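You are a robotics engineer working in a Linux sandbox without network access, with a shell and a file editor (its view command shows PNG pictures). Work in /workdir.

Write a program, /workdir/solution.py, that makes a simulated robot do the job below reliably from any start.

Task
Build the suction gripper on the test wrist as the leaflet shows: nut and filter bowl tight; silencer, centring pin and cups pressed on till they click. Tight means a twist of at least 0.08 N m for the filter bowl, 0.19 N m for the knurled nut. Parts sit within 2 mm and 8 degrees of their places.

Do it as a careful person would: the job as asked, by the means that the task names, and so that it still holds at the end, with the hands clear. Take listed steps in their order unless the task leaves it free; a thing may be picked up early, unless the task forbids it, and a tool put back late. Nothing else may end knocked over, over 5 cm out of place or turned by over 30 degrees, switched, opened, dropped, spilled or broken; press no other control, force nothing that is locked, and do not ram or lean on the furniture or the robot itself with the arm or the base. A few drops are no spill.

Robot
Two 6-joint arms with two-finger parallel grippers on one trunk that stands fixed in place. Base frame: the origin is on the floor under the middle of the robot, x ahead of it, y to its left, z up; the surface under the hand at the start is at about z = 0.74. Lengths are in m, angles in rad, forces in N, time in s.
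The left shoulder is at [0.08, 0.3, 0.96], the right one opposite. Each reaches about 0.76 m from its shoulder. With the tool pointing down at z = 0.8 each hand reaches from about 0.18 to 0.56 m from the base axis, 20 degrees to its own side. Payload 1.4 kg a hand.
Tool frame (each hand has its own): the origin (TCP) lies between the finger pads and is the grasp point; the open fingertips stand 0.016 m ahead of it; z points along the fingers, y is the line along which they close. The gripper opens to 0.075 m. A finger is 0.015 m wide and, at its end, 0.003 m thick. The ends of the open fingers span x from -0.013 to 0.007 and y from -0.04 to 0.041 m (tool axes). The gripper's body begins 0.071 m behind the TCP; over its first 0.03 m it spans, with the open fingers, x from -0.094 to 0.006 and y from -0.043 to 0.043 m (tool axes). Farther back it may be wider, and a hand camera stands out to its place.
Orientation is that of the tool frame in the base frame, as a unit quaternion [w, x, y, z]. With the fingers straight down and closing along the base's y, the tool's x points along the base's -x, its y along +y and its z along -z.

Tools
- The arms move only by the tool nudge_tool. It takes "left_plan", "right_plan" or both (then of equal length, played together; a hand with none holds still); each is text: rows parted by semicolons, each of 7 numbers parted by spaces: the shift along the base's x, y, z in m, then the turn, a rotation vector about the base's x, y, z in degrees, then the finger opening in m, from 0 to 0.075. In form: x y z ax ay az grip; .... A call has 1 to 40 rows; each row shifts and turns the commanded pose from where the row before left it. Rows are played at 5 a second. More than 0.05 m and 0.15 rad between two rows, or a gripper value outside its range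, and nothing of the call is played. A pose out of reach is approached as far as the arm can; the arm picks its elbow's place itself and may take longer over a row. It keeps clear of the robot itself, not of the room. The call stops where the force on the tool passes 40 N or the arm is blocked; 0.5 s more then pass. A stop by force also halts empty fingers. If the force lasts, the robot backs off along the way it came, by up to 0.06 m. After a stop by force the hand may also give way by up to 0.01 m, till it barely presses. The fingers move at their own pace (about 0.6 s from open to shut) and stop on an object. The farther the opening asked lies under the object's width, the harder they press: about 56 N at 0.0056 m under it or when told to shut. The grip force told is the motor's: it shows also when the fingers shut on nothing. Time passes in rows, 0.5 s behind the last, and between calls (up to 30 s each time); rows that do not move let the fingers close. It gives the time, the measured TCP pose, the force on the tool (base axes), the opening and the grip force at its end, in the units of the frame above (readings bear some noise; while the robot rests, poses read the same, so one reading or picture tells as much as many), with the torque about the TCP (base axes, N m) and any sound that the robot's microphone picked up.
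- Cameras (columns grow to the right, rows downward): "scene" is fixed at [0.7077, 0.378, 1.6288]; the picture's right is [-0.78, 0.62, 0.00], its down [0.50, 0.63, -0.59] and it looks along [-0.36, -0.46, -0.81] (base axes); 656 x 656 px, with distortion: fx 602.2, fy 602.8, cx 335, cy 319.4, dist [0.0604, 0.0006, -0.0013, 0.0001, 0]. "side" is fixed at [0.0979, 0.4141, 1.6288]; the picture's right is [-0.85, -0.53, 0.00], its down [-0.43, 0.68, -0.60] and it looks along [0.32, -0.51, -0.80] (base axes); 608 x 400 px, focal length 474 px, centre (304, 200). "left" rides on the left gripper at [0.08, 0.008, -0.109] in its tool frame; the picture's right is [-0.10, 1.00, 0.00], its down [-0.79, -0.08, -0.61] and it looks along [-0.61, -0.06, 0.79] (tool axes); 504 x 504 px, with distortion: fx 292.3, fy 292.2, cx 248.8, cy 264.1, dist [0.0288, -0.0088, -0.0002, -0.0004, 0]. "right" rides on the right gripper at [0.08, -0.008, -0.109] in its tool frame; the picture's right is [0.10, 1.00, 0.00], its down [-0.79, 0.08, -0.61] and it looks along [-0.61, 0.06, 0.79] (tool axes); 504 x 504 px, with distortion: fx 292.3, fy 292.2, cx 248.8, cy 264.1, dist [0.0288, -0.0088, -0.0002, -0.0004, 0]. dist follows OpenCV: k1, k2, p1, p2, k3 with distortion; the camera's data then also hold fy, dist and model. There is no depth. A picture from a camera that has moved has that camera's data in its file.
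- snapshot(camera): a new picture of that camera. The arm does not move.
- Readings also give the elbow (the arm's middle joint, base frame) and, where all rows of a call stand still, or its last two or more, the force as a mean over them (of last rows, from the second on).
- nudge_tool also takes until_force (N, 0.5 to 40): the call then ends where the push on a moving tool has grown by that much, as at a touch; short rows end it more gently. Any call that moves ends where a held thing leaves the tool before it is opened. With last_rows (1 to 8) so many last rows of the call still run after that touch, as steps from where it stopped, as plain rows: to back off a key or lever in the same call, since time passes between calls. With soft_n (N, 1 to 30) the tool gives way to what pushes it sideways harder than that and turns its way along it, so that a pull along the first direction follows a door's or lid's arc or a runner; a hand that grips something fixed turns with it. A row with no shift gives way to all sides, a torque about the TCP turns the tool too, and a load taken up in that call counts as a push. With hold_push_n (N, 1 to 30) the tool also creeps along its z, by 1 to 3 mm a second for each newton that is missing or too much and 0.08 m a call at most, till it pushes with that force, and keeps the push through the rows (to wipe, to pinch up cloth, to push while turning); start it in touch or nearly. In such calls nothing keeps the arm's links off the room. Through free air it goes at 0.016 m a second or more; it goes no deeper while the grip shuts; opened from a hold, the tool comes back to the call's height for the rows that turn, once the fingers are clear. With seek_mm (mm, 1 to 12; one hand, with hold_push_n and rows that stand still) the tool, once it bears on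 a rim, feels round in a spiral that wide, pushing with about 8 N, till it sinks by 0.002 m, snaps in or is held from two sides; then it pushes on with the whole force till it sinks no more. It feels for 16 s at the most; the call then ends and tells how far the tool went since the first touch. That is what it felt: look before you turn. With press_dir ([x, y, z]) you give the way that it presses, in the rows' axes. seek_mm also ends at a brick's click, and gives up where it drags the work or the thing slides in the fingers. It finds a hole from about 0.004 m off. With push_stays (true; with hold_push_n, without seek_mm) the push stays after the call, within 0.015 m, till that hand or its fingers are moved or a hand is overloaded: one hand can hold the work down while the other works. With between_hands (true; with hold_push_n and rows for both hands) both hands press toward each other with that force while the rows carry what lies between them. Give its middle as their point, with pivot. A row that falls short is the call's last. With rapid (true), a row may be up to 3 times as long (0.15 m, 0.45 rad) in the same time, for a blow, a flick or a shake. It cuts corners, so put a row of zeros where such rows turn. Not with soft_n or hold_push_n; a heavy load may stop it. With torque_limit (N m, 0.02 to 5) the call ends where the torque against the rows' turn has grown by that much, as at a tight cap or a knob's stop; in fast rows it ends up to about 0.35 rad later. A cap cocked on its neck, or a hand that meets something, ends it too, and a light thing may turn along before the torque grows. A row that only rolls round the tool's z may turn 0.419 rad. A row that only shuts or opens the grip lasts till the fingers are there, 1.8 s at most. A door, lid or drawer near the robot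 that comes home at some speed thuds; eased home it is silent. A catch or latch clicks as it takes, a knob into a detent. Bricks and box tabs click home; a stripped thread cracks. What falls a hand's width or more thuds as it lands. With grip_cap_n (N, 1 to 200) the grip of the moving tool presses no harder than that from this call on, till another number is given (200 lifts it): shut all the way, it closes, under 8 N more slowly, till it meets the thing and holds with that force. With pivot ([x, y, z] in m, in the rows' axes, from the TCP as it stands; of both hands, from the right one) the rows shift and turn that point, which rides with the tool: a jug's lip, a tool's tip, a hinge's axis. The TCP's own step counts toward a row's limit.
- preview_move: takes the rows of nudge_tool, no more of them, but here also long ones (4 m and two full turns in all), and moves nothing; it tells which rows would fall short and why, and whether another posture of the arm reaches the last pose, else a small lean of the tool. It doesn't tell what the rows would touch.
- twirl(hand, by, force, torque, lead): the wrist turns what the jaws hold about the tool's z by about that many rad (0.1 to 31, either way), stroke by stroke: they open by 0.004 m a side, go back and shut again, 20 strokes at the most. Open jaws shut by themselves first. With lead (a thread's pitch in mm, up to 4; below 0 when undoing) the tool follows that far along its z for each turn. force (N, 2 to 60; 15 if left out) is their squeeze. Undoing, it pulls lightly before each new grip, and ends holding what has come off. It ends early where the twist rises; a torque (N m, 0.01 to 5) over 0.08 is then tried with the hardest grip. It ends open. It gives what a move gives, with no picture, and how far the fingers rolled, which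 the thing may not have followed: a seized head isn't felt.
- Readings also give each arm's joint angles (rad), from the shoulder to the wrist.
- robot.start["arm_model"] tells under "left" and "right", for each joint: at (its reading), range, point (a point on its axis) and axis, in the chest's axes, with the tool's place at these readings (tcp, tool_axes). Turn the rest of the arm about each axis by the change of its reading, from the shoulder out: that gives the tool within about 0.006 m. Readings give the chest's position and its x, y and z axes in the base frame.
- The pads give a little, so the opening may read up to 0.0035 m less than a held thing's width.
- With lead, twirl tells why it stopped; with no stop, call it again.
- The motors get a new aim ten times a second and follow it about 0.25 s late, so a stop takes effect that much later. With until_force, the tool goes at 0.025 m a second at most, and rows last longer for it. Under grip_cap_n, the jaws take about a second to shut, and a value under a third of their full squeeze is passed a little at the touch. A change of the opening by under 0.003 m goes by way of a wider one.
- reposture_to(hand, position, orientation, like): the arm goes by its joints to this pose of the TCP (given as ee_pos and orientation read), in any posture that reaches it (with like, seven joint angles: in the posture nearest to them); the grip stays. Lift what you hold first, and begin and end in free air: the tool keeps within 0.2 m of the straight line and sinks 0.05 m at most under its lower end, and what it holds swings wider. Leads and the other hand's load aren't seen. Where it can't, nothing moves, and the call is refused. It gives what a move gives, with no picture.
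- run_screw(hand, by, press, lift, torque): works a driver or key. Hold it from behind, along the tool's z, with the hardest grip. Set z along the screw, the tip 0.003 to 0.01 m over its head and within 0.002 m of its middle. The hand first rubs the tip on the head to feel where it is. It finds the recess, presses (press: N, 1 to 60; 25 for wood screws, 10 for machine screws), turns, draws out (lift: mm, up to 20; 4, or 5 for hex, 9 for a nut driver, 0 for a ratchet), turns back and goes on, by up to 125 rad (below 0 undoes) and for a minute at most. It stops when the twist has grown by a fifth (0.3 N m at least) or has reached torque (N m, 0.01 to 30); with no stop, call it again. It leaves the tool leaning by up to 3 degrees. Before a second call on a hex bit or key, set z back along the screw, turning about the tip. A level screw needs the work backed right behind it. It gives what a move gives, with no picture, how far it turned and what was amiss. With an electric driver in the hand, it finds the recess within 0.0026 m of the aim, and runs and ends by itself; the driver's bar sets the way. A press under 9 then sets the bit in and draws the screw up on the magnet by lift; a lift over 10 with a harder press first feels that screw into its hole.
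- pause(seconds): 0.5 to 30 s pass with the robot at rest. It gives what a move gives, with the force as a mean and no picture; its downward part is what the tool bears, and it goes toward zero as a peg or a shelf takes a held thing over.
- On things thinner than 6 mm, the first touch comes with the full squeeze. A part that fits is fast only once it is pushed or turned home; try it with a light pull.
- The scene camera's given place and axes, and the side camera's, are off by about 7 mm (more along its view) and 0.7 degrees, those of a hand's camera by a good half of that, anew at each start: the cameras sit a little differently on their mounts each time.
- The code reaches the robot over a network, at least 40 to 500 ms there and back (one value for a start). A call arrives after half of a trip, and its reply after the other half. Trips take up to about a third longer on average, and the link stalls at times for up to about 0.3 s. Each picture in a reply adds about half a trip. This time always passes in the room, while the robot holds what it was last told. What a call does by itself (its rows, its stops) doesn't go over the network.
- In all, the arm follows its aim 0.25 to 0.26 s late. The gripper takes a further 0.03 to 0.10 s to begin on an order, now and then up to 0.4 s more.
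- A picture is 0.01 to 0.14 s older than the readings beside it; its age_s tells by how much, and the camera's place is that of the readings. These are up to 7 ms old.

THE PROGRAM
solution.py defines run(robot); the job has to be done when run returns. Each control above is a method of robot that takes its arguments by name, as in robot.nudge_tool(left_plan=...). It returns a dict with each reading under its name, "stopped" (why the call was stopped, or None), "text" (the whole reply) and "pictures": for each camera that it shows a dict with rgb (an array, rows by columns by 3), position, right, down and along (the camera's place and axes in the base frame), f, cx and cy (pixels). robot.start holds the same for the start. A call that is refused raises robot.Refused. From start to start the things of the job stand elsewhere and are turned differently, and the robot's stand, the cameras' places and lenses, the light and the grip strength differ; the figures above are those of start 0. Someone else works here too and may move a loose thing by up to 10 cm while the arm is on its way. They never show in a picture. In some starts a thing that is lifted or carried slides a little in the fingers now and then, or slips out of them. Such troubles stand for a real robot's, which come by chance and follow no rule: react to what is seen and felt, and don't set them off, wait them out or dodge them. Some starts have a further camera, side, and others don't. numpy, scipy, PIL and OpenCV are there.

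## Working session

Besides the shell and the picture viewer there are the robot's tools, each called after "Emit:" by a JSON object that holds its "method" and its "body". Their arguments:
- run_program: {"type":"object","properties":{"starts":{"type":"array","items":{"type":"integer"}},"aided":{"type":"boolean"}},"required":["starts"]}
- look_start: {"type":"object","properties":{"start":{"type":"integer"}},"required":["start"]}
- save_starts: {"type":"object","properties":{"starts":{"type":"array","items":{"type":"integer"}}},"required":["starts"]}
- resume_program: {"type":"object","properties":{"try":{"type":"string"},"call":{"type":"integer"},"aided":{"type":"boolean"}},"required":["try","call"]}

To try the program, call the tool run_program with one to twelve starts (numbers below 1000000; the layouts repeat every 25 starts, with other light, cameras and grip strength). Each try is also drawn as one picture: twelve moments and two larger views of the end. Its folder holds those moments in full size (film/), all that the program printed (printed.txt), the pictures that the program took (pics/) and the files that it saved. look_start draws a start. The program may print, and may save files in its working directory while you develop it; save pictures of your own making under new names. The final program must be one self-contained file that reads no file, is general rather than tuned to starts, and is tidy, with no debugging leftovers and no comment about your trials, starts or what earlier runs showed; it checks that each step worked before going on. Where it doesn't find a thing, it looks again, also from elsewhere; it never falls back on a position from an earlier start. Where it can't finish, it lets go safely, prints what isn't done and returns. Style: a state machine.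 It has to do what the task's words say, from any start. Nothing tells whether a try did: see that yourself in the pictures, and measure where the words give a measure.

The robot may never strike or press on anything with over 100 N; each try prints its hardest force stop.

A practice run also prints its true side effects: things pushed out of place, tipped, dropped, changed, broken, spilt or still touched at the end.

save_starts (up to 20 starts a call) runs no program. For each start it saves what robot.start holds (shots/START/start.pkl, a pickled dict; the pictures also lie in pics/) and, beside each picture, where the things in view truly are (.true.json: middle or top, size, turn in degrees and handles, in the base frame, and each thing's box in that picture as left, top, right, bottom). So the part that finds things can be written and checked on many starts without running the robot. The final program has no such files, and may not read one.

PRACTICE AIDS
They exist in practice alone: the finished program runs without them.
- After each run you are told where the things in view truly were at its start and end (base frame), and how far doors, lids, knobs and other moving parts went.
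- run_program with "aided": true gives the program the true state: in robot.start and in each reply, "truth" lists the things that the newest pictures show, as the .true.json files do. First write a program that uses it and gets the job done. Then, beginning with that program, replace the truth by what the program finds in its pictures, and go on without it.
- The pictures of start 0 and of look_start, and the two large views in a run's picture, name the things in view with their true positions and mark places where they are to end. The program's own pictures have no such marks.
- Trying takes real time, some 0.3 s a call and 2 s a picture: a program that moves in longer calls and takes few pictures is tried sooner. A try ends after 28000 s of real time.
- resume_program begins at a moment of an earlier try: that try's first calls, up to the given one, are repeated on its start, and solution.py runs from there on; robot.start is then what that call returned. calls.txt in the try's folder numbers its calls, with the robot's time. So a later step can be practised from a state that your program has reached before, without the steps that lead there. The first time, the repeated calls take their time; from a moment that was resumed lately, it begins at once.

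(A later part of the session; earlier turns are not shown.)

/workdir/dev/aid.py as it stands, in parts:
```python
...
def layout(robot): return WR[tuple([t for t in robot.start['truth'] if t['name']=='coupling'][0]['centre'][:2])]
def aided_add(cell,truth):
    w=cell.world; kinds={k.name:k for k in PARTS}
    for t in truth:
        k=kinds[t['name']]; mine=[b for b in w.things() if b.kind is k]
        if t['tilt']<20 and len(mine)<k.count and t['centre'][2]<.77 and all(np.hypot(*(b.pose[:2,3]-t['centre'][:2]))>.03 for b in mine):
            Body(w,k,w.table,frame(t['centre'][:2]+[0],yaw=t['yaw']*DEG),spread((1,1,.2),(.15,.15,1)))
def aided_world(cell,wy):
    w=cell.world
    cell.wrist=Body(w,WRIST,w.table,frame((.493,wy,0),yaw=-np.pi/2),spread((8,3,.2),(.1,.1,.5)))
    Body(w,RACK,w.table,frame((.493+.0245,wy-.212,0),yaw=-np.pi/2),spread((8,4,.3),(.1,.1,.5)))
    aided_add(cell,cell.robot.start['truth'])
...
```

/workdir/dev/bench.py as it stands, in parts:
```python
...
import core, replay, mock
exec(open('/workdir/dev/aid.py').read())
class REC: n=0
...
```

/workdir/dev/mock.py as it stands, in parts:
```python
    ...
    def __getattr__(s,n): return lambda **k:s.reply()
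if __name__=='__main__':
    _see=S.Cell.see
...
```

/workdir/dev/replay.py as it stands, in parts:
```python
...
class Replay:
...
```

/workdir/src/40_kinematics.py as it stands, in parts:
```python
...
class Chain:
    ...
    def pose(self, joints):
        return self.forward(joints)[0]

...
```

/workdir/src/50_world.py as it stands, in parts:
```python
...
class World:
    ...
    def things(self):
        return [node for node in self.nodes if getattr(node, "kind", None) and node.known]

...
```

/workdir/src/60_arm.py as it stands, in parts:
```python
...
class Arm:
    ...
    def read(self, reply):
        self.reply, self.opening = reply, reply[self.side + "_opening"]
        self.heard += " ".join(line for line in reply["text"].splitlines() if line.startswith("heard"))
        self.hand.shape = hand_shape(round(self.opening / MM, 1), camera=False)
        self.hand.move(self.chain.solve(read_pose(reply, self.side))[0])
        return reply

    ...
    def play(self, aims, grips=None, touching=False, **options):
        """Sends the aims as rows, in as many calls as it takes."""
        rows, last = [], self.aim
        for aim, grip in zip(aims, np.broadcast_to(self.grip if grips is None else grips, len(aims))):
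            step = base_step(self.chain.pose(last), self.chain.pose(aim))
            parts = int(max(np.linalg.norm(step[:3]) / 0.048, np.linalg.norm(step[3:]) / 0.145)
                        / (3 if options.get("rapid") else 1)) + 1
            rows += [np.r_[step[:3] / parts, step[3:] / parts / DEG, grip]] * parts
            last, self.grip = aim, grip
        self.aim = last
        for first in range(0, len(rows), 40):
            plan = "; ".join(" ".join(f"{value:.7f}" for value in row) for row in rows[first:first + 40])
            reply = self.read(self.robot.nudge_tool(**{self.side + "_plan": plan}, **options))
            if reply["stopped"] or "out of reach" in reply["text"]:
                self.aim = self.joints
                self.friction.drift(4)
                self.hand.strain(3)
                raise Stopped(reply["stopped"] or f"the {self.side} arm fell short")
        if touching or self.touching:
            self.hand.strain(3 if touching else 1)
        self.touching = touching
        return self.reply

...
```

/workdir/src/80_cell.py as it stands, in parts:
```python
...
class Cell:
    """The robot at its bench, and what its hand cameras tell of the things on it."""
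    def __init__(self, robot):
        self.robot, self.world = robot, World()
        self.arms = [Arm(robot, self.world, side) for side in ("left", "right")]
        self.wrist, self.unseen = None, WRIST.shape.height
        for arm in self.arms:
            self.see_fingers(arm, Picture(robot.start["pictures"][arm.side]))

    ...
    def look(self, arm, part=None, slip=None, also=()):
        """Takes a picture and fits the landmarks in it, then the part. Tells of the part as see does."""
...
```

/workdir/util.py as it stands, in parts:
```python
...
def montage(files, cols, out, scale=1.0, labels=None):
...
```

Emit:
{"method": "run_program", "body": {"starts": [1,7,20,9,19,2,14,6,10,11,18,24], "aided": true}}

```text
start 1: the program ran to its end; ended at 58 s after 32 calls; force stops 0; side effects: none; picture: runs/020_start1/film.png
truly, at the start (base frame, m): coupling middle [0.312, -0.195, 0.749], turned 180.0 degrees; ejector body middle [0.54, -0.04, 0.762], turned 9.0 degrees; nozzle cartridge middle [0.623, -0.51, 0.755], turned 47.0 degrees; filter element middle [0.375, -0.264, 0.75], turned 100.0 degrees; manifold middle [0.378, 0.006, 0.746], turned -112.0 degrees; keeper plate middle [0.556, -0.15, 0.744], turned -70.0 degrees; cup stem middle [0.589, -0.324, 0.762], turned -99.0 degrees; cup stem middle [0.269, -0.333, 0.762], turned -139.0 degrees; cup stem middle [0.604, -0.563, 0.762], turned -57.0 degrees; cup stem middle [0.559, -0.366, 0.747], turned 142.0 degrees; silencer middle [0.28, -0.404, 0.754], turned 102.0 degrees; filter bowl middle [0.283, -0.539, 0.757], turned 123.0 degrees; knurled nut middle [0.458, -0.2, 0.751], turned -171.0 degrees; centring pin middle [0.434, -0.548, 0.752], turned -23.0 degrees; suction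 cup middle [0.4, -0.22, 0.751], turned -5.0 degrees; suction cup middle [0.441, -0.489, 0.751], turned -76.0 degrees
truly, at the end (base frame, m): coupling middle [0.312, -0.195, 0.749], turned 180.0 degrees; ejector body middle [0.54, -0.04, 0.762], turned 9.0 degrees; nozzle cartridge middle [0.623, -0.51, 0.755], turned 47.0 degrees; filter element middle [0.375, -0.264, 0.75], turned 100.0 degrees; manifold middle [0.378, 0.006, 0.746], turned -112.0 degrees; keeper plate middle [0.556, -0.15, 0.744], turned -70.0 degrees; cup stem middle [0.589, -0.324, 0.762], turned -99.0 degrees; cup stem middle [0.269, -0.333, 0.762], turned -139.0 degrees; cup stem middle [0.604, -0.563, 0.762], turned -57.0 degrees; cup stem middle [0.559, -0.366, 0.747], turned 142.0 degrees; silencer middle [0.28, -0.404, 0.754], turned 102.0 degrees; filter bowl middle [0.283, -0.539, 0.757], turned 123.0 degrees; knurled nut middle [0.458, -0.2, 0.751], turned -171.0 degrees; centring pin middle [0.434, -0.548, 0.752], turned -23.0 degrees; suction cup middle [0.4, -0.22, 0.751], turned -5.0 degrees; suction cup middle [0.441, -0.489, 0.751], turned -76.0 degrees
calls 32 sim 57.9 cpu 13

start 7: the program ran to its end; ended at 56 s after 32 calls; force stops 0; side effects: none; picture: runs/020_start7/film.png
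truly, at the start (base frame, m): coupling middle [0.38, -0.118, 0.749], turned 165.0 degrees; ejector body middle [0.433, 0.181, 0.762], turned -138.0 degrees; nozzle cartridge middle [0.476, -0.403, 0.755], turned -29.0 degrees; filter element middle [0.625, -0.018, 0.75], turned 73.0 degrees; manifold middle [0.297, 0.231, 0.746], turned 49.0 degrees; keeper plate middle [0.569, 0.156, 0.744], turned 0.0 degrees; cup stem middle [0.523, -0.118, 0.751], turned 11.0 degrees; cup stem middle [0.327, -0.256, 0.762], turned -69.0 degrees; cup stem middle [0.586, -0.355, 0.762], turned -91.0 degrees; cup stem middle [0.645, -0.102, 0.762], turned -39.0 degrees; filter bowl middle [0.257, -0.342, 0.757], turned -87.0 degrees; knurled nut middle [0.319, 0.059, 0.751], turned -143.0 degrees; centring pin middle [0.375, -0.249, 0.752], turned -21.0 degrees; suction cup middle [0.287, 0.143, 0.751], turned 149.0 degrees; suction cup middle [0.315, -0.21, 0.751], turned 60.0 degrees; suction cup middle [0.585, -0.12, 0.751], turned -10.0 degrees
truly, at the end (base frame, m): coupling middle [0.38, -0.118, 0.749], turned 165.0 degrees; ejector body middle [0.433, 0.181, 0.762], turned -138.0 degrees; nozzle cartridge middle [0.476, -0.403, 0.755], turned -29.0 degrees; filter element middle [0.625, -0.018, 0.75], turned 73.0 degrees; manifold middle [0.297, 0.231, 0.746], turned 49.0 degrees; keeper plate middle [0.569, 0.156, 0.744], turned 0.0 degrees; cup stem middle [0.523, -0.118, 0.751], turned 11.0 degrees; cup stem middle [0.327, -0.256, 0.762], turned -69.0 degrees; cup stem middle [0.586, -0.355, 0.762], turned -91.0 degrees; cup stem middle [0.645, -0.102, 0.762], turned -39.0 degrees; silencer middle [0.321, -0.028, 0.754], turned -115.0 degrees; filter bowl middle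 [0.257, -0.342, 0.757], turned -87.0 degrees; knurled nut middle [0.319, 0.059, 0.751], turned -143.0 degrees; centring pin middle [0.375, -0.249, 0.752], turned -21.0 degrees; suction cup middle [0.287, 0.143, 0.751], turned 149.0 degrees; suction cup middle [0.315, -0.21, 0.751], turned 60.0 degrees
calls 32 sim 55.6 cpu 14

start 20: the program ran to its end; ended at 56 s after 32 calls; force stops 0; side effects: none; picture: runs/020_start20/film.png
truly, at the start (base frame, m): coupling middle [0.564, 0.282, 0.749], turned 100.0 degrees; ejector body middle [0.377, 0.225, 0.762], turned -95.0 degrees; nozzle cartridge middle [0.34, -0.02, 0.755], turned -55.0 degrees; filter element middle [0.321, 0.122, 0.75], turned -78.0 degrees; manifold middle [0.504, 0.178, 0.746], turned -22.0 degrees; keeper plate middle [0.466, 0.312, 0.744], turned -97.0 degrees; cup stem middle [0.526, -0.324, 0.766], turned -6.0 degrees; cup stem middle [0.444, -0.234, 0.762], turned -171.0 degrees; cup stem middle [0.42, 0.118, 0.762], turned -37.0 degrees; cup stem middle [0.485, 0.101, 0.762], turned 98.0 degrees; silencer middle [0.377, -0.2, 0.754], turned 32.0 degrees; filter bowl middle [0.626, -0.291, 0.757], turned 161.0 degrees; knurled nut middle [0.414, -0.129, 0.751], turned 46.0 degrees; centring pin middle [0.323, -0.278, 0.752], turned 138.0 degrees; suction cup middle [0.262, -0.112, 0.751], turned 103.0 degrees; suction cup middle [0.27, 0.029, 0.751], turned -172.0 degrees
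truly, at the end (base frame, m): coupling middle [0.564, 0.282, 0.749], turned 100.0 degrees; ejector body middle [0.377, 0.225, 0.762], turned -95.0 degrees; nozzle cartridge middle [0.34, -0.02, 0.755], turned -55.0 degrees; filter element middle [0.321, 0.122, 0.75], turned -78.0 degrees; manifold middle [0.504, 0.178, 0.746], turned -22.0 degrees; keeper plate middle [0.466, 0.312, 0.744], turned -97.0 degrees; cup stem middle [0.526, -0.324, 0.766], turned -6.0 degrees; cup stem middle [0.444, -0.234, 0.762], turned -171.0 degrees; cup stem middle [0.42, 0.118, 0.762], turned -37.0 degrees; cup stem middle [0.485, 0.101, 0.762], turned 98.0 degrees; silencer middle [0.377, -0.2, 0.754], turned 32.0 degrees; filter bowl middle [0.626, -0.291, 0.757], turned 161.0 degrees; knurled nut middle [0.414, -0.129, 0.751], turned 46.0 degrees; centring pin middle [0.323, -0.278, 0.752], turned 138.0 degrees; suction cup middle [0.262, -0.112, 0.751], turned 103.0 degrees; suction cup middle [0.27, 0.029, 0.751], turned -172.0 degrees
calls 32 sim 55.6 cpu 15

start 9: the program ran to its end; ended at 57 s after 32 calls; force stops 0; side effects: none; picture: runs/020_start9/film.png
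truly, at the start (base frame, m): coupling middle [0.279, -0.218, 0.749], turned -41.0 degrees; ejector body middle [0.528, -0.067, 0.762], turned -159.0 degrees; nozzle cartridge middle [0.324, -0.597, 0.755], turned 147.0 degrees; filter element middle [0.232, -0.528, 0.75], turned 116.0 degrees; manifold middle [0.244, -0.068, 0.746], turned 14.0 degrees; keeper plate middle [0.387, -0.086, 0.744], turned -36.0 degrees; cup stem middle [0.533, -0.327, 0.762], turned 74.0 degrees; cup stem middle [0.365, -0.179, 0.762], turned 99.0 degrees; cup stem middle [0.355, -0.43, 0.762], turned 4.0 degrees; cup stem middle [0.513, -0.45, 0.762], turned 1.0 degrees; silencer middle [0.379, -0.551, 0.754], turned -112.0 degrees; filter bowl middle [0.266, -0.665, 0.757], turned -170.0 degrees; knurled nut middle [0.396, -0.246, 0.751], turned -95.0 degrees; centring pin middle [0.228, -0.319, 0.752], turned -11.0 degrees; suction cup middle [0.549, -0.507, 0.751], turned -47.0 degrees; suction cup middle [0.54, -0.375, 0.751], turned 171.0 degrees
truly, at the end (base frame, m): coupling middle [0.279, -0.218, 0.749], turned -41.0 degrees; ejector body middle [0.528, -0.067, 0.762], turned -159.0 degrees; nozzle cartridge middle [0.324, -0.597, 0.755], turned 147.0 degrees; filter element middle [0.232, -0.528, 0.75], turned 116.0 degrees; manifold middle [0.244, -0.068, 0.746], turned 14.0 degrees; keeper plate middle [0.387, -0.086, 0.744], turned -36.0 degrees; cup stem middle [0.533, -0.327, 0.762], turned 74.0 degrees; cup stem middle [0.365, -0.179, 0.762], turned 99.0 degrees; cup stem middle [0.355, -0.43, 0.762], turned 4.0 degrees; cup stem middle [0.513, -0.45, 0.762], turned 1.0 degrees; silencer middle [0.379, -0.551, 0.754], turned -112.0 degrees; filter bowl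 middle [0.266, -0.665, 0.757], turned -170.0 degrees; knurled nut middle [0.396, -0.246, 0.751], turned -95.0 degrees; centring pin middle [0.228, -0.319, 0.752], turned -11.0 degrees; suction cup middle [0.549, -0.507, 0.751], turned -47.0 degrees; suction cup middle [0.54, -0.375, 0.751], turned 171.0 degrees
calls 32 sim 57.2 cpu 12

start 19: the program ran to its end; ended at 59 s after 32 calls; force stops 0; side effects: none; picture: runs/020_start19/film.png
truly, at the start (base frame, m): coupling middle [0.31, -0.098, 0.749], turned -30.0 degrees; ejector body middle [0.564, -0.159, 0.762], turned -143.0 degrees; nozzle cartridge middle [0.627, -0.344, 0.755], turned 32.0 degrees; filter element middle [0.439, -0.491, 0.75], turned 180.0 degrees; manifold middle [0.297, 0.038, 0.746], turned 63.0 degrees; keeper plate middle [0.487, -0.024, 0.744], turned 20.0 degrees; cup stem middle [0.372, -0.226, 0.762], turned -62.0 degrees; cup stem middle [0.573, -0.277, 0.762], turned -68.0 degrees; cup stem middle [0.621, -0.482, 0.762], turned -12.0 degrees; cup stem middle [0.426, -0.446, 0.762], turned 135.0 degrees; silencer middle [0.406, -0.154, 0.754], turned -72.0 degrees; filter bowl middle [0.604, -0.418, 0.757], turned -69.0 degrees; knurled nut middle [0.335, -0.354, 0.751], turned -76.0 degrees; centring pin middle [0.544, -0.571, 0.752], turned 128.0 degrees; suction cup middle [0.375, -0.444, 0.751], turned 75.0 degrees; suction cup middle [0.62, -0.54, 0.751], turned -172.0 degrees
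truly, at the end (base frame, m): coupling middle [0.31, -0.098, 0.749], turned -30.0 degrees; ejector body middle [0.564, -0.159, 0.762], turned -143.0 degrees; nozzle cartridge middle [0.627, -0.344, 0.755], turned 32.0 degrees; filter element middle [0.439, -0.491, 0.75], turned 180.0 degrees; manifold middle [0.297, 0.038, 0.746], turned 63.0 degrees; keeper plate middle [0.487, -0.024, 0.744], turned 20.0 degrees; cup stem middle [0.372, -0.226, 0.762], turned -62.0 degrees; cup stem middle [0.573, -0.277, 0.762], turned -68.0 degrees; cup stem middle [0.621, -0.482, 0.762], turned -12.0 degrees; cup stem middle [0.426, -0.446, 0.762], turned 135.0 degrees; silencer middle [0.406, -0.154, 0.754], turned -72.0 degrees; filter bowl middle [0.604, -0.418, 0.757], turned -69.0 degrees; knurled nut middle [0.335, -0.354, 0.751], turned -76.0 degrees; centring pin middle [0.544, -0.571, 0.752], turned 128.0 degrees; suction cup middle [0.375, -0.444, 0.751], turned 75.0 degrees; suction cup middle [0.62, -0.54, 0.751], turned -172.0 degrees
calls 32 sim 58.6 cpu 14

start 2: the program ran to its end; ended at 61 s after 32 calls; force stops 0; side effects: none; picture: runs/020_start2/film.png
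truly, at the start (base frame, m): coupling middle [0.478, -0.052, 0.749], turned 158.0 degrees; ejector body middle [0.59, -0.04, 0.762], turned 67.0 degrees; nozzle cartridge middle [0.345, -0.375, 0.755], turned -135.0 degrees; filter element middle [0.306, -0.353, 0.75], turned 160.0 degrees; manifold middle [0.299, 0.124, 0.746], turned 42.0 degrees; keeper plate middle [0.613, 0.11, 0.744], turned -26.0 degrees; cup stem middle [0.32, -0.204, 0.762], turned 88.0 degrees; cup stem middle [0.298, -0.404, 0.762], turned -52.0 degrees; cup stem middle [0.278, -0.215, 0.762], turned -116.0 degrees; cup stem middle [0.6, -0.208, 0.762], turned -115.0 degrees; silencer middle [0.434, -0.354, 0.754], turned 11.0 degrees; filter bowl middle [0.387, -0.271, 0.757], turned -43.0 degrees; knurled nut middle [0.49, 0.05, 0.751], turned 20.0 degrees; centring pin middle [0.382, -0.501, 0.752], turned -133.0 degrees; suction cup middle [0.259, -0.485, 0.751], turned 35.0 degrees; suction cup middle [0.581, -0.269, 0.751], turned -37.0 degrees
truly, at the end (base frame, m): coupling middle [0.478, -0.052, 0.749], turned 158.0 degrees; ejector body middle [0.59, -0.04, 0.762], turned 67.0 degrees; nozzle cartridge middle [0.345, -0.375, 0.755], turned -135.0 degrees; filter element middle [0.306, -0.353, 0.75], turned 160.0 degrees; manifold middle [0.299, 0.124, 0.746], turned 42.0 degrees; keeper plate middle [0.613, 0.11, 0.744], turned -26.0 degrees; cup stem middle [0.32, -0.204, 0.762], turned 88.0 degrees; cup stem middle [0.298, -0.404, 0.762], turned -52.0 degrees; cup stem middle [0.278, -0.215, 0.762], turned -116.0 degrees; cup stem middle [0.6, -0.208, 0.762], turned -115.0 degrees; silencer middle [0.434, -0.354, 0.754], turned 11.0 degrees; filter bowl middle [0.387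, -0.271, 0.757], turned -43.0 degrees; knurled nut middle [0.49, 0.05, 0.751], turned 20.0 degrees; centring pin middle [0.382, -0.501, 0.752], turned -133.0 degrees; suction cup middle [0.259, -0.485, 0.751], turned 35.0 degrees; suction cup middle [0.581, -0.269, 0.751], turned -37.0 degrees
calls 32 sim 60.6 cpu 15

start 14: the program ran to its end; ended at 58 s after 32 calls; force stops 0; side effects: none; picture: runs/020_start14/film.png
truly, at the start (base frame, m): coupling middle [0.347, -0.044, 0.749], turned 96.0 degrees; ejector body middle [0.461, -0.13, 0.762], turned 177.0 degrees; nozzle cartridge middle [0.34, -0.347, 0.755], turned -39.0 degrees; filter element middle [0.352, -0.167, 0.75], turned -14.0 degrees; manifold middle [0.289, 0.111, 0.746], turned 35.0 degrees; keeper plate middle [0.451, 0.16, 0.744], turned 52.0 degrees; cup stem middle [0.332, -0.215, 0.762], turned 105.0 degrees; cup stem middle [0.514, 0.051, 0.762], turned -74.0 degrees; cup stem middle [0.593, -0.105, 0.762], turned 143.0 degrees; cup stem middle [0.601, -0.027, 0.762], turned -110.0 degrees; silencer middle [0.549, 0.102, 0.754], turned 56.0 degrees; filter bowl middle [0.45, -0.2, 0.757], turned 172.0 degrees; knurled nut middle [0.567, 0.21, 0.751], turned -75.0 degrees; centring pin middle [0.414, -0.328, 0.752], turned -155.0 degrees; suction cup middle [0.281, -0.296, 0.751], turned -43.0 degrees; suction cup middle [0.613, -0.39, 0.751], turned 158.0 degrees
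truly, at the end (base frame, m): coupling middle [0.347, -0.044, 0.749], turned 96.0 degrees; ejector body middle [0.461, -0.13, 0.762], turned 177.0 degrees; nozzle cartridge middle [0.34, -0.347, 0.755], turned -39.0 degrees; filter element middle [0.352, -0.167, 0.75], turned -14.0 degrees; manifold middle [0.289, 0.111, 0.746], turned 35.0 degrees; keeper plate middle [0.451, 0.16, 0.744], turned 52.0 degrees; cup stem middle [0.332, -0.215, 0.762], turned 105.0 degrees; cup stem middle [0.514, 0.051, 0.762], turned -74.0 degrees; cup stem middle [0.593, -0.105, 0.762], turned 143.0 degrees; cup stem middle [0.601, -0.027, 0.762], turned -110.0 degrees; silencer middle [0.549, 0.102, 0.754], turned 56.0 degrees; filter bowl middle [0.45, -0.2, 0.757], turned 172.0 degrees; knurled nut middle [0.567, 0.21, 0.751], turned -75.0 degrees; centring pin middle [0.414, -0.328, 0.752], turned -155.0 degrees; suction cup middle [0.281, -0.296, 0.751], turned -43.0 degrees; suction cup middle [0.613, -0.39, 0.751], turned 158.0 degrees
calls 32 sim 57.7 cpu 17

start 6: the program ran to its end; ended at 60 s after 32 calls; force stops 0; side effects: none; picture: runs/020_start6/film.png
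truly, at the start (base frame, m): coupling middle [0.36, -0.117, 0.749], turned -133.0 degrees; ejector body middle [0.456, 0.218, 0.762], turned -172.0 degrees; nozzle cartridge middle [0.32, -0.199, 0.755], turned -25.0 degrees; filter element middle [0.389, 0.037, 0.75], turned -162.0 degrees; manifold middle [0.318, 0.152, 0.746], turned -5.0 degrees; keeper plate middle [0.486, 0.026, 0.744], turned 31.0 degrees; cup stem middle [0.433, -0.362, 0.762], turned 111.0 degrees; cup stem middle [0.3, -0.335, 0.762], turned 62.0 degrees; cup stem middle [0.58, -0.179, 0.762], turned -86.0 degrees; cup stem middle [0.66, -0.401, 0.762], turned -45.0 degrees; silencer middle [0.384, -0.322, 0.754], turned 161.0 degrees; filter bowl middle [0.41, -0.222, 0.757], turned 98.0 degrees; knurled nut middle [0.603, -0.073, 0.751], turned -55.0 degrees; centring pin middle [0.375, -0.18, 0.752], turned -82.0 degrees; suction cup middle [0.269, -0.389, 0.751], turned 171.0 degrees; suction cup middle [0.459, -0.176, 0.751], turned 165.0 degrees
truly, at the end (base frame, m): coupling middle [0.36, -0.117, 0.749], turned -133.0 degrees; ejector body middle [0.456, 0.218, 0.762], turned -172.0 degrees; nozzle cartridge middle [0.32, -0.199, 0.755], turned -25.0 degrees; filter element middle [0.389, 0.037, 0.75], turned -162.0 degrees; manifold middle [0.318, 0.152, 0.746], turned -5.0 degrees; keeper plate middle [0.486, 0.026, 0.744], turned 31.0 degrees; cup stem middle [0.433, -0.362, 0.762], turned 111.0 degrees; cup stem middle [0.3, -0.335, 0.762], turned 62.0 degrees; cup stem middle [0.58, -0.179, 0.762], turned -86.0 degrees; cup stem middle [0.66, -0.401, 0.762], turned -45.0 degrees; silencer middle [0.384, -0.322, 0.754], turned 161.0 degrees; filter bowl middle [0.41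, -0.222, 0.757], turned 98.0 degrees; knurled nut middle [0.603, -0.073, 0.751], turned -55.0 degrees; centring pin middle [0.375, -0.18, 0.752], turned -82.0 degrees; suction cup middle [0.269, -0.389, 0.751], turned 171.0 degrees; suction cup middle [0.459, -0.176, 0.751], turned 165.0 degrees
calls 32 sim 59.4 cpu 16

start 10: the program ran to its end; ended at 62 s after 32 calls; force stops 0; side effects: none; picture: runs/020_start10/film.png
truly, at the start (base frame, m): coupling middle [0.417, -0.012, 0.749], turned 47.0 degrees; ejector body middle [0.528, -0.198, 0.762], turned 167.0 degrees; nozzle cartridge middle [0.604, -0.377, 0.755], turned 71.0 degrees; filter element middle [0.33, -0.376, 0.75], turned 56.0 degrees; manifold middle [0.537, 0.035, 0.746], turned 80.0 degrees; keeper plate middle [0.575, -0.097, 0.744], turned 0.0 degrees; cup stem middle [0.578, -0.306, 0.762], turned -91.0 degrees; cup stem middle [0.437, -0.618, 0.762], turned -46.0 degrees; cup stem middle [0.273, -0.228, 0.762], turned -158.0 degrees; cup stem middle [0.266, -0.416, 0.762], turned 152.0 degrees; silencer middle [0.458, -0.456, 0.754], turned 50.0 degrees; filter bowl middle [0.372, -0.563, 0.757], turned -35.0 degrees; knurled nut middle [0.355, -0.088, 0.751], turned -153.0 degrees; centring pin middle [0.317, -0.573, 0.752], turned 160.0 degrees; suction cup middle [0.376, -0.349, 0.751], turned 107.0 degrees; suction cup middle [0.549, -0.378, 0.751], turned 110.0 degrees
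truly, at the end (base frame, m): coupling middle [0.417, -0.012, 0.749], turned 47.0 degrees; ejector body middle [0.528, -0.198, 0.762], turned 167.0 degrees; nozzle cartridge middle [0.604, -0.377, 0.755], turned 71.0 degrees; filter element middle [0.33, -0.376, 0.75], turned 56.0 degrees; manifold middle [0.537, 0.035, 0.746], turned 80.0 degrees; keeper plate middle [0.575, -0.097, 0.744], turned 0.0 degrees; cup stem middle [0.578, -0.306, 0.762], turned -91.0 degrees; cup stem middle [0.437, -0.618, 0.762], turned -46.0 degrees; cup stem middle [0.273, -0.228, 0.762], turned -158.0 degrees; cup stem middle [0.266, -0.416, 0.762], turned 152.0 degrees; silencer middle [0.458, -0.456, 0.754], turned 50.0 degrees; filter bowl middle [0.372, -0.563, 0.757], turned -35.0 degrees; knurled nut middle [0.355, -0.088, 0.751], turned -153.0 degrees; centring pin middle [0.317, -0.573, 0.752], turned 160.0 degrees; suction cup middle [0.376, -0.349, 0.751], turned 107.0 degrees; suction cup middle [0.549, -0.378, 0.751], turned 110.0 degrees
calls 32 sim 61.2 cpu 13

start 11: the program ran to its end; ended at 73 s after 34 calls; force stops 0; side effects: none; picture: runs/020_start11/film.png
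truly, at the start (base frame, m): coupling middle [0.594, 0.154, 0.749], turned -159.0 degrees; ejector body middle [0.332, 0.231, 0.762], turned 174.0 degrees; nozzle cartridge middle [0.269, -0.208, 0.755], turned 92.0 degrees; filter element middle [0.574, -0.167, 0.75], turned -133.0 degrees; manifold middle [0.314, -0.122, 0.746], turned 13.0 degrees; keeper plate middle [0.476, 0.176, 0.744], turned -54.0 degrees; cup stem middle [0.466, 0.057, 0.762], turned -100.0 degrees; cup stem middle [0.592, -0.02, 0.762], turned -123.0 degrees; cup stem middle [0.322, -0.23, 0.762], turned 34.0 degrees; cup stem middle [0.362, -0.298, 0.762], turned 165.0 degrees; silencer middle [0.53, 0.002, 0.754], turned 70.0 degrees; filter bowl middle [0.635, -0.26, 0.757], turned 8.0 degrees; knurled nut middle [0.507, 0.075, 0.751], turned 81.0 degrees; centring pin middle [0.632, -0.342, 0.752], turned -131.0 degrees; suction cup middle [0.373, 0.064, 0.751], turned 78.0 degrees; suction cup middle [0.46, 0.005, 0.751], turned 22.0 degrees
truly, at the end (base frame, m): coupling middle [0.594, 0.154, 0.749], turned -159.0 degrees; ejector body middle [0.332, 0.231, 0.762], turned 174.0 degrees; nozzle cartridge middle [0.269, -0.208, 0.755], turned 92.0 degrees; filter element middle [0.574, -0.167, 0.75], turned -133.0 degrees; manifold middle [0.314, -0.122, 0.746], turned 13.0 degrees; keeper plate middle [0.476, 0.176, 0.744], turned -54.0 degrees; cup stem middle [0.466, 0.057, 0.762], turned -100.0 degrees; cup stem middle [0.592, -0.02, 0.762], turned -123.0 degrees; cup stem middle [0.322, -0.23, 0.762], turned 34.0 degrees; cup stem middle [0.362, -0.298, 0.762], turned 165.0 degrees; silencer middle [0.53, 0.002, 0.754], turned 70.0 degrees; filter bowl middle [0.635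, -0.26, 0.757], turned 8.0 degrees; knurled nut middle [0.507, 0.075, 0.751], turned 81.0 degrees; centring pin middle [0.632, -0.342, 0.752], turned -131.0 degrees; suction cup middle [0.373, 0.064, 0.751], turned 78.0 degrees; suction cup middle [0.46, 0.005, 0.751], turned 22.0 degrees
calls 34 sim 72.8 cpu 15

start 18: the program ran to its end; ended at 66 s after 32 calls; force stops 0; side effects: none; picture: runs/020_start18/film.png
truly, at the start (base frame, m): coupling middle [0.273, -0.106, 0.749], turned -100.0 degrees; ejector body middle [0.427, 0.178, 0.762], turned 76.0 degrees; nozzle cartridge middle [0.361, -0.206, 0.755], turned 0.0 degrees; filter element middle [0.386, -0.271, 0.75], turned 4.0 degrees; manifold middle [0.391, -0.109, 0.746], turned 35.0 degrees; keeper plate middle [0.489, 0.35, 0.744], turned 133.0 degrees; cup stem middle [0.523, -0.283, 0.766], turned 60.0 degrees; cup stem middle [0.608, 0.016, 0.762], turned -47.0 degrees; cup stem middle [0.525, 0.141, 0.762], turned -53.0 degrees; cup stem middle [0.611, -0.208, 0.762], turned 109.0 degrees; silencer middle [0.322, 0.056, 0.754], turned -13.0 degrees; filter bowl middle [0.622, -0.053, 0.757], turned -68.0 degrees; knurled nut middle [0.262, 0.378, 0.751], turned 134.0 degrees; centring pin middle [0.42, -0.233, 0.752], turned 113.0 degrees; suction cup middle [0.611, -0.133, 0.751], turned 17.0 degrees; suction cup middle [0.612, 0.06, 0.751], turned 5.0 degrees
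truly, at the end (base frame, m): coupling middle [0.273, -0.106, 0.749], turned -100.0 degrees; ejector body middle [0.427, 0.178, 0.762], turned 76.0 degrees; nozzle cartridge middle [0.361, -0.206, 0.755], turned 0.0 degrees; filter element middle [0.386, -0.271, 0.75], turned 4.0 degrees; manifold middle [0.391, -0.109, 0.746], turned 35.0 degrees; keeper plate middle [0.489, 0.35, 0.744], turned 133.0 degrees; cup stem middle [0.523, -0.283, 0.766], turned 60.0 degrees; cup stem middle [0.608, 0.016, 0.762], turned -47.0 degrees; cup stem middle [0.525, 0.141, 0.762], turned -53.0 degrees; cup stem middle [0.611, -0.208, 0.762], turned 109.0 degrees; silencer middle [0.322, 0.056, 0.754], turned -13.0 degrees; filter bowl middle [0.622, -0.053, 0.757], turned -68.0 degrees; knurled nut middle [0.262, 0.378, 0.751], turned 134.0 degrees; centring pin middle [0.42, -0.233, 0.752], turned 113.0 degrees; suction cup middle [0.611, -0.133, 0.751], turned 17.0 degrees; suction cup middle [0.612, 0.06, 0.751], turned 5.0 degrees
calls 32 sim 65.3 cpu 15

start 24: the program ran to its end; ended at 57 s after 32 calls; force stops 0; side effects: none; picture: runs/020_start24/film.png
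truly, at the start (base frame, m): coupling middle [0.478, -0.022, 0.749], turned 163.0 degrees; ejector body middle [0.346, -0.299, 0.762], turned 35.0 degrees; nozzle cartridge middle [0.467, -0.565, 0.755], turned 47.0 degrees; filter element middle [0.403, -0.171, 0.75], turned 98.0 degrees; manifold middle [0.292, 0.017, 0.746], turned 36.0 degrees; keeper plate middle [0.586, -0.03, 0.744], turned -180.0 degrees; cup stem middle [0.62, -0.119, 0.762], turned -146.0 degrees; cup stem middle [0.376, -0.466, 0.762], turned 149.0 degrees; cup stem middle [0.613, -0.296, 0.762], turned 69.0 degrees; cup stem middle [0.518, -0.185, 0.762], turned 8.0 degrees; silencer middle [0.361, -0.549, 0.754], turned 180.0 degrees; filter bowl middle [0.465, -0.616, 0.757], turned 15.0 degrees; knurled nut middle [0.431, -0.108, 0.751], turned 131.0 degrees; centring pin middle [0.584, -0.366, 0.752], turned 127.0 degrees; suction cup middle [0.317, -0.469, 0.751], turned 29.0 degrees; suction cup middle [0.598, -0.622, 0.751], turned 39.0 degrees
truly, at the end (base frame, m): coupling middle [0.478, -0.022, 0.749], turned 163.0 degrees; ejector body middle [0.346, -0.299, 0.762], turned 35.0 degrees; nozzle cartridge middle [0.467, -0.565, 0.755], turned 47.0 degrees; filter element middle [0.403, -0.171, 0.75], turned 98.0 degrees; manifold middle [0.292, 0.017, 0.746], turned 36.0 degrees; keeper plate middle [0.586, -0.03, 0.744], turned -180.0 degrees; cup stem middle [0.62, -0.119, 0.762], turned -146.0 degrees; cup stem middle [0.376, -0.466, 0.762], turned 149.0 degrees; cup stem middle [0.613, -0.296, 0.762], turned 69.0 degrees; cup stem middle [0.518, -0.185, 0.762], turned 8.0 degrees; silencer middle [0.361, -0.549, 0.754], turned 180.0 degrees; filter bowl middle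 [0.465, -0.616, 0.757], turned 15.0 degrees; knurled nut middle [0.431, -0.108, 0.751], turned 131.0 degrees; centring pin middle [0.584, -0.366, 0.752], turned 127.0 degrees; suction cup middle [0.317, -0.469, 0.751], turned 29.0 degrees; suction cup middle [0.598, -0.622, 0.751], turned 39.0 degrees
calls 32 sim 56.5 cpu 12
```

```bash
cd /workdir
cat core.py util.py dev/replay.py; ls runs/020_start7 runs/020_start7/pics | head -80; grep -E "high|view" runs/020_start7/log.txt
```

```text
import glob as _g, pickle, json, sys, time
for _f in sorted(_g.glob('/workdir/src/[0-9]*.py')): exec(compile(open(_f).read(),_f,'exec'),globals())
np.set_printoptions(precision=3,suppress=True,linewidth=170)
def draw(pic,pose,bodies,screens=(),im=None,k=3,col=(0,255,0)):
    if im is None: im=cv2.resize(pic.rgb[...,::-1],None,fx=k,fy=k,interpolation=cv2.INTER_CUBIC)
    P,T,W=visible_edges(pic,pose,bodies,screens)
    for u in pic.project(apply(pose,P[W>0])): cv2.circle(im,tuple(np.round(((u+.5)*k-.5)*8).astype(int)),6,col,-1,cv2.LINE_AA,3)
    return im
def crop(im,uv,w,k=3):
    return cv2.getRectSubPix(im,(2*w*k,2*w*k),(float(round(uv[0]*k))+.5,float(round(uv[1]*k))+.5))[::-1,::-1].copy()
import cv2, numpy as np
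def montage(files, cols, out, scale=1.0, labels=None):
    ims=[cv2.imread(f) if isinstance(f,str) else f for f in files]
    ims=[cv2.resize(i,None,fx=scale,fy=scale,interpolation=cv2.INTER_CUBIC if scale>1 else cv2.INTER_AREA) for i in ims]
    h=max(i.shape[0] for i in ims); w=max(i.shape[1] for i in ims)
    rows=(len(ims)+cols-1)//cols
    M=np.zeros((rows*h,cols*w,3),np.uint8)
    for k,i in enumerate(ims):
        r,c=divmod(k,cols); M[r*h:r*h+i.shape[0],c*w:c*w+i.shape[1]]=i
        if labels: cv2.putText(M,str(labels[k]),(c*w+3,r*h+14),0,0.5,(0,0,255),1)
    cv2.imwrite(out,M)
def plot(series,w=420,h=260,title='',dots=False):
    im=np.full((h,w,3),255,np.uint8)
    xs=np.concatenate([np.asarray(s[0],float) for s in series]); ys=np.concatenate([np.asarray(s[1],float) for s in series])
    x0,x1,y0,y1=np.nanmin(xs),np.nanmax(xs),np.nanmin(ys),np.nanmax(ys); x1+=1e-9;y1+=1e-9
    cols=[(0,0,220),(0,150,0),(220,0,0),(0,150,200),(180,0,180),(90,90,90),(200,160,0)]
    f=lambda x,y:(int(45+(x-x0)/(x1-x0)*(w-55)),int(h-20-(y-y0)/(y1-y0)*(h-40)))
    if y0<0<y1: cv2.line(im,f(x0,0),f(x1,0),(200,200,200))
    for k,s in enumerate(series):
        P=[f(x,y) for x,y in zip(s[0],s[1]) if np.isfinite(x+y)]
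        if not dots: cv2.polylines(im,[np.array(P)],False,cols[k%7],1,cv2.LINE_AA)
        for p in P: cv2.circle(im,p,2 if dots else 1,cols[k%7],-1)
    for t,p in (('%.3g'%y1,(0,22)),('%.3g'%y0,(0,h-20)),('%.3g'%x0,(40,h-5)),('%.3g'%x1,(w-45,h-5)),(title,(60,12))): cv2.putText(im,t,p,0,0.4,(0,0,0),1,cv2.LINE_AA)
    return im
import pickle,sys,os
def load(path):
    f=open(path+'/rec.pkl','rb'); out=[]
    try:
        while 1: out.append(pickle.load(f))
    except Exception: return out
class End(BaseException): pass
class Replay:
    replay=True
    class Refused(Exception): pass
    def __init__(s,path,upto=10**9):
        s.calls=load(path); s.start=s.calls[0][2]; s.n=0; s.time=0; s.truth=s.start.get('truth'); s.upto=upto
    def __getattr__(s,name):
        def call(**k):
            if s.n+1>=min(len(s.calls),s.upto+1): raise End('end')
            if s.calls[s.n+1][0]!=name: raise End(f'diverged at {s.n+1}')
            s.n+=1; r=s.calls[s.n][2]; s.time=r.get('time',s.time); s.truth=r.get('truth',s.truth); return r
        return call
runs/020_start7:
calls.txt
film
film.png
log.txt
o_007.jpg
o_009.jpg
o_011.jpg
o_013.jpg
o_015.jpg
o_017.jpg
o_019.jpg
o_022.jpg
o_024.jpg
o_026.jpg
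o_028.jpg
o_030.jpg
o_032.jpg
pics
printed.txt
rec.pkl
solution.py

runs/020_start7/pics:
000_left.json
000_left.png
000_right.json
000_right.png
000_scene.json
000_scene.png
000_side.json
000_side.png
003_right.json
003_right.png
008_left.json
008_left.png
009_left.json
009_left.png
011_left.json
011_left.png
014_left.json
014_left.png
016_left.json
016_left.png
019_left.json
019_left.png
021_left.json
021_left.png
024_left.json
024_left.png
028_right.json
028_right.png
030_right.json
030_right.png
033_right.json
033_right.png
035_right.json
035_right.png
038_right.json
038_right.png
040_right.json
040_right.png
2 5.0 high -0.2 right
5 10.7 high 0.1 left
8 14.8 view 0.6 0.29 ('left', np.float64(20.0), array([0.55, 0.24, 0.88]))
10 17.5 view 0.45 0.29 ('left', np.float64(15.0), array([0.41, 0.24, 0.88]))
12 20.2 view 0.3 0.29 ('left', np.float64(10.0), array([0.27, 0.24, 0.89]))
14 23.3 view 0.3 0.11 ('left', np.float64(14.0), array([0.27, 0.08, 0.88]))
16 27.0 view 0.45 0.11 ('left', np.float64(16.0), array([0.41, 0.07, 0.89]))
18 30.4 view 0.6 0.11 ('left', np.float64(25.0), array([0.54, 0.08, 0.88]))
21 38.7 view 0.6 -0.07 ('right', np.float64(20.0), array([ 0.55, -0.13,  0.88]))
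23 42.6 view 0.45 -0.07 ('right', np.float64(15.0), array([ 0.41, -0.13,  0.88]))
25 45.6 view 0.3 -0.07 ('right', np.float64(15.0), array([ 0.27, -0.14,  0.89]))
27 49.5 view 0.3 -0.25 ('right', np.float64(10.0), array([ 0.28, -0.29,  0.89]))
29 52.4 view 0.45 -0.25 ('right', np.float64(15.0), array([ 0.42, -0.3 ,  0.88]))
31 55.6 view 0.6 -0.25 ('right', np.float64(15.0), array([ 0.57, -0.29,  0.89]))
```

```bash
cd /workdir && python -c "
from util import *
import glob
F=sorted(f for f in glob.glob('runs/020_start7/pics/*.png') if not '000_' in f)
F=['runs/020_start7/pics/000_left.png','runs/020_start7/pics/000_right.png']+F[:2]+F[3:]
montage([cv2.imread(f)[::-1,::-1].copy() for f in F[:16]],4,'v/a.png',.75)
"
```

```text
(no output)
```

View /workdir/v/a.png

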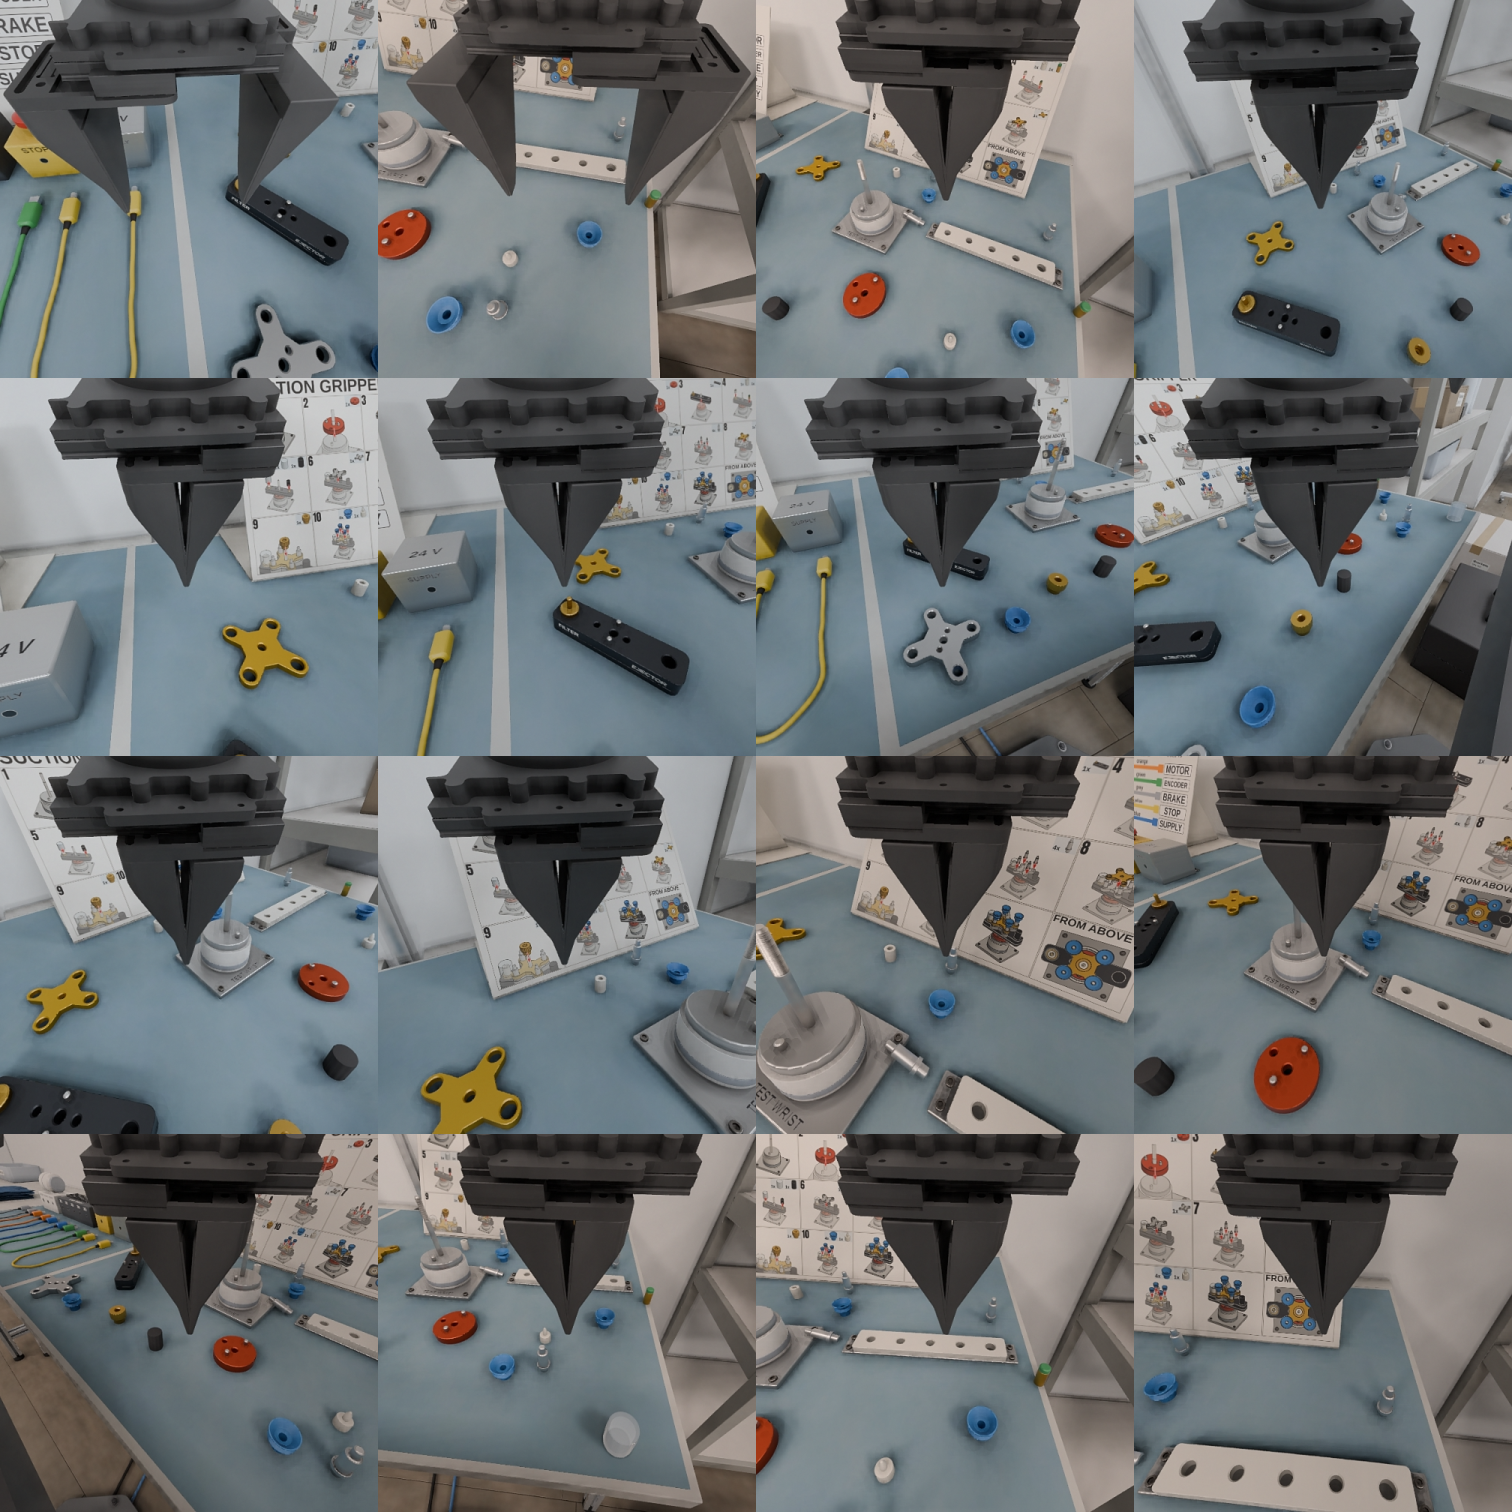

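```bash
cd /workdir && cat > dev/sdata.py <<'E'
# builds v/survey_N.pkl: pictures with camera poses from an aided replay, and the true things
exec(open('/workdir/core.py').read()); exec(open('/workdir/dev/aid.py').read()); exec(open('/workdir/dev/replay.py').read())
def truths(calls):
    T=[]
    for _,_,r in calls:
        for t in r.get('truth',[]):
            if not any(o['name']==t['name'] and np.linalg.norm(np.subtract(o['centre'],t['centre']))<.012 for o in T): T.append(t)
    return T
if __name__=='__main__':
  for run in sys.argv[1:]:
    R=Replay(run); T=truths(R.calls); b=Cell(R); n,wy=layout(R); aided_world(b,wy); aided_add(b,T); out=[]
    for name,k,r in R.calls[1:]:
        R.n+=1
        if name=='nudge_tool':
            for a in b.arms: a.read(r)
        else:
            R.n-=1; arm=b.arms[k['camera']=='right']; b.look(arm)
            out.append(dict(n=R.n,side=arm.side,data=r['pictures'][arm.side],cam=arm.camera.pose,hands=[(a.opening,a.hand.pose) for a in b.arms],seen=[(x.kind.name,v,x.fit.support,x.fit.count) for x,v in b.seen.items() if v is not None]))
    print(run,len(T),len(b.world.things()),b.wrist.pose[:3,3],[(n,round(s,2)) for o in out for n,v,s,c in o['seen'] if not v and c>60].__len__(),sum(len(o['seen']) for o in out))
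    pickle.dump(dict(T=T,things=[(x.kind.name,x.pose) for x in b.world.things()],pics=out),open('v/survey_%s.pkl'%run.split('start')[-1],'wb'))
E
export OMP_NUM_THREADS=1 OPENBLAS_NUM_THREADS=1; ls -d runs/020_start* | xargs -P2 -n6 python dev/sdata.py
```

```text
runs/020_start2 16 18 [ 0.493 -0.203  0.739] 0 114
runs/020_start20 16 18 [ 0.493 -0.003  0.738] 11 121
runs/020_start24 16 18 [ 0.493 -0.303  0.739] 0 105
runs/020_start6 16 18 [ 0.493 -0.103  0.74 ] 1 126
runs/020_start7 17 18 [ 0.493 -0.053  0.74 ] 0 127
runs/020_start9 16 18 [ 0.493 -0.39   0.74 ] 11 79
runs/020_start1 16 17 [ 0.493 -0.303  0.74 ] 0 90
runs/020_start10 16 18 [ 0.493 -0.303  0.74 ] 0 97
runs/020_start11 16 18 [ 0.493 -0.103  0.74 ] 3 140
runs/020_start14 16 18 [ 0.493 -0.053  0.74 ] 4 133
runs/020_start18 16 18 [0.493 0.047 0.74 ] 4 137
runs/020_start19 16 18 [ 0.493 -0.303  0.739] 2 108
```

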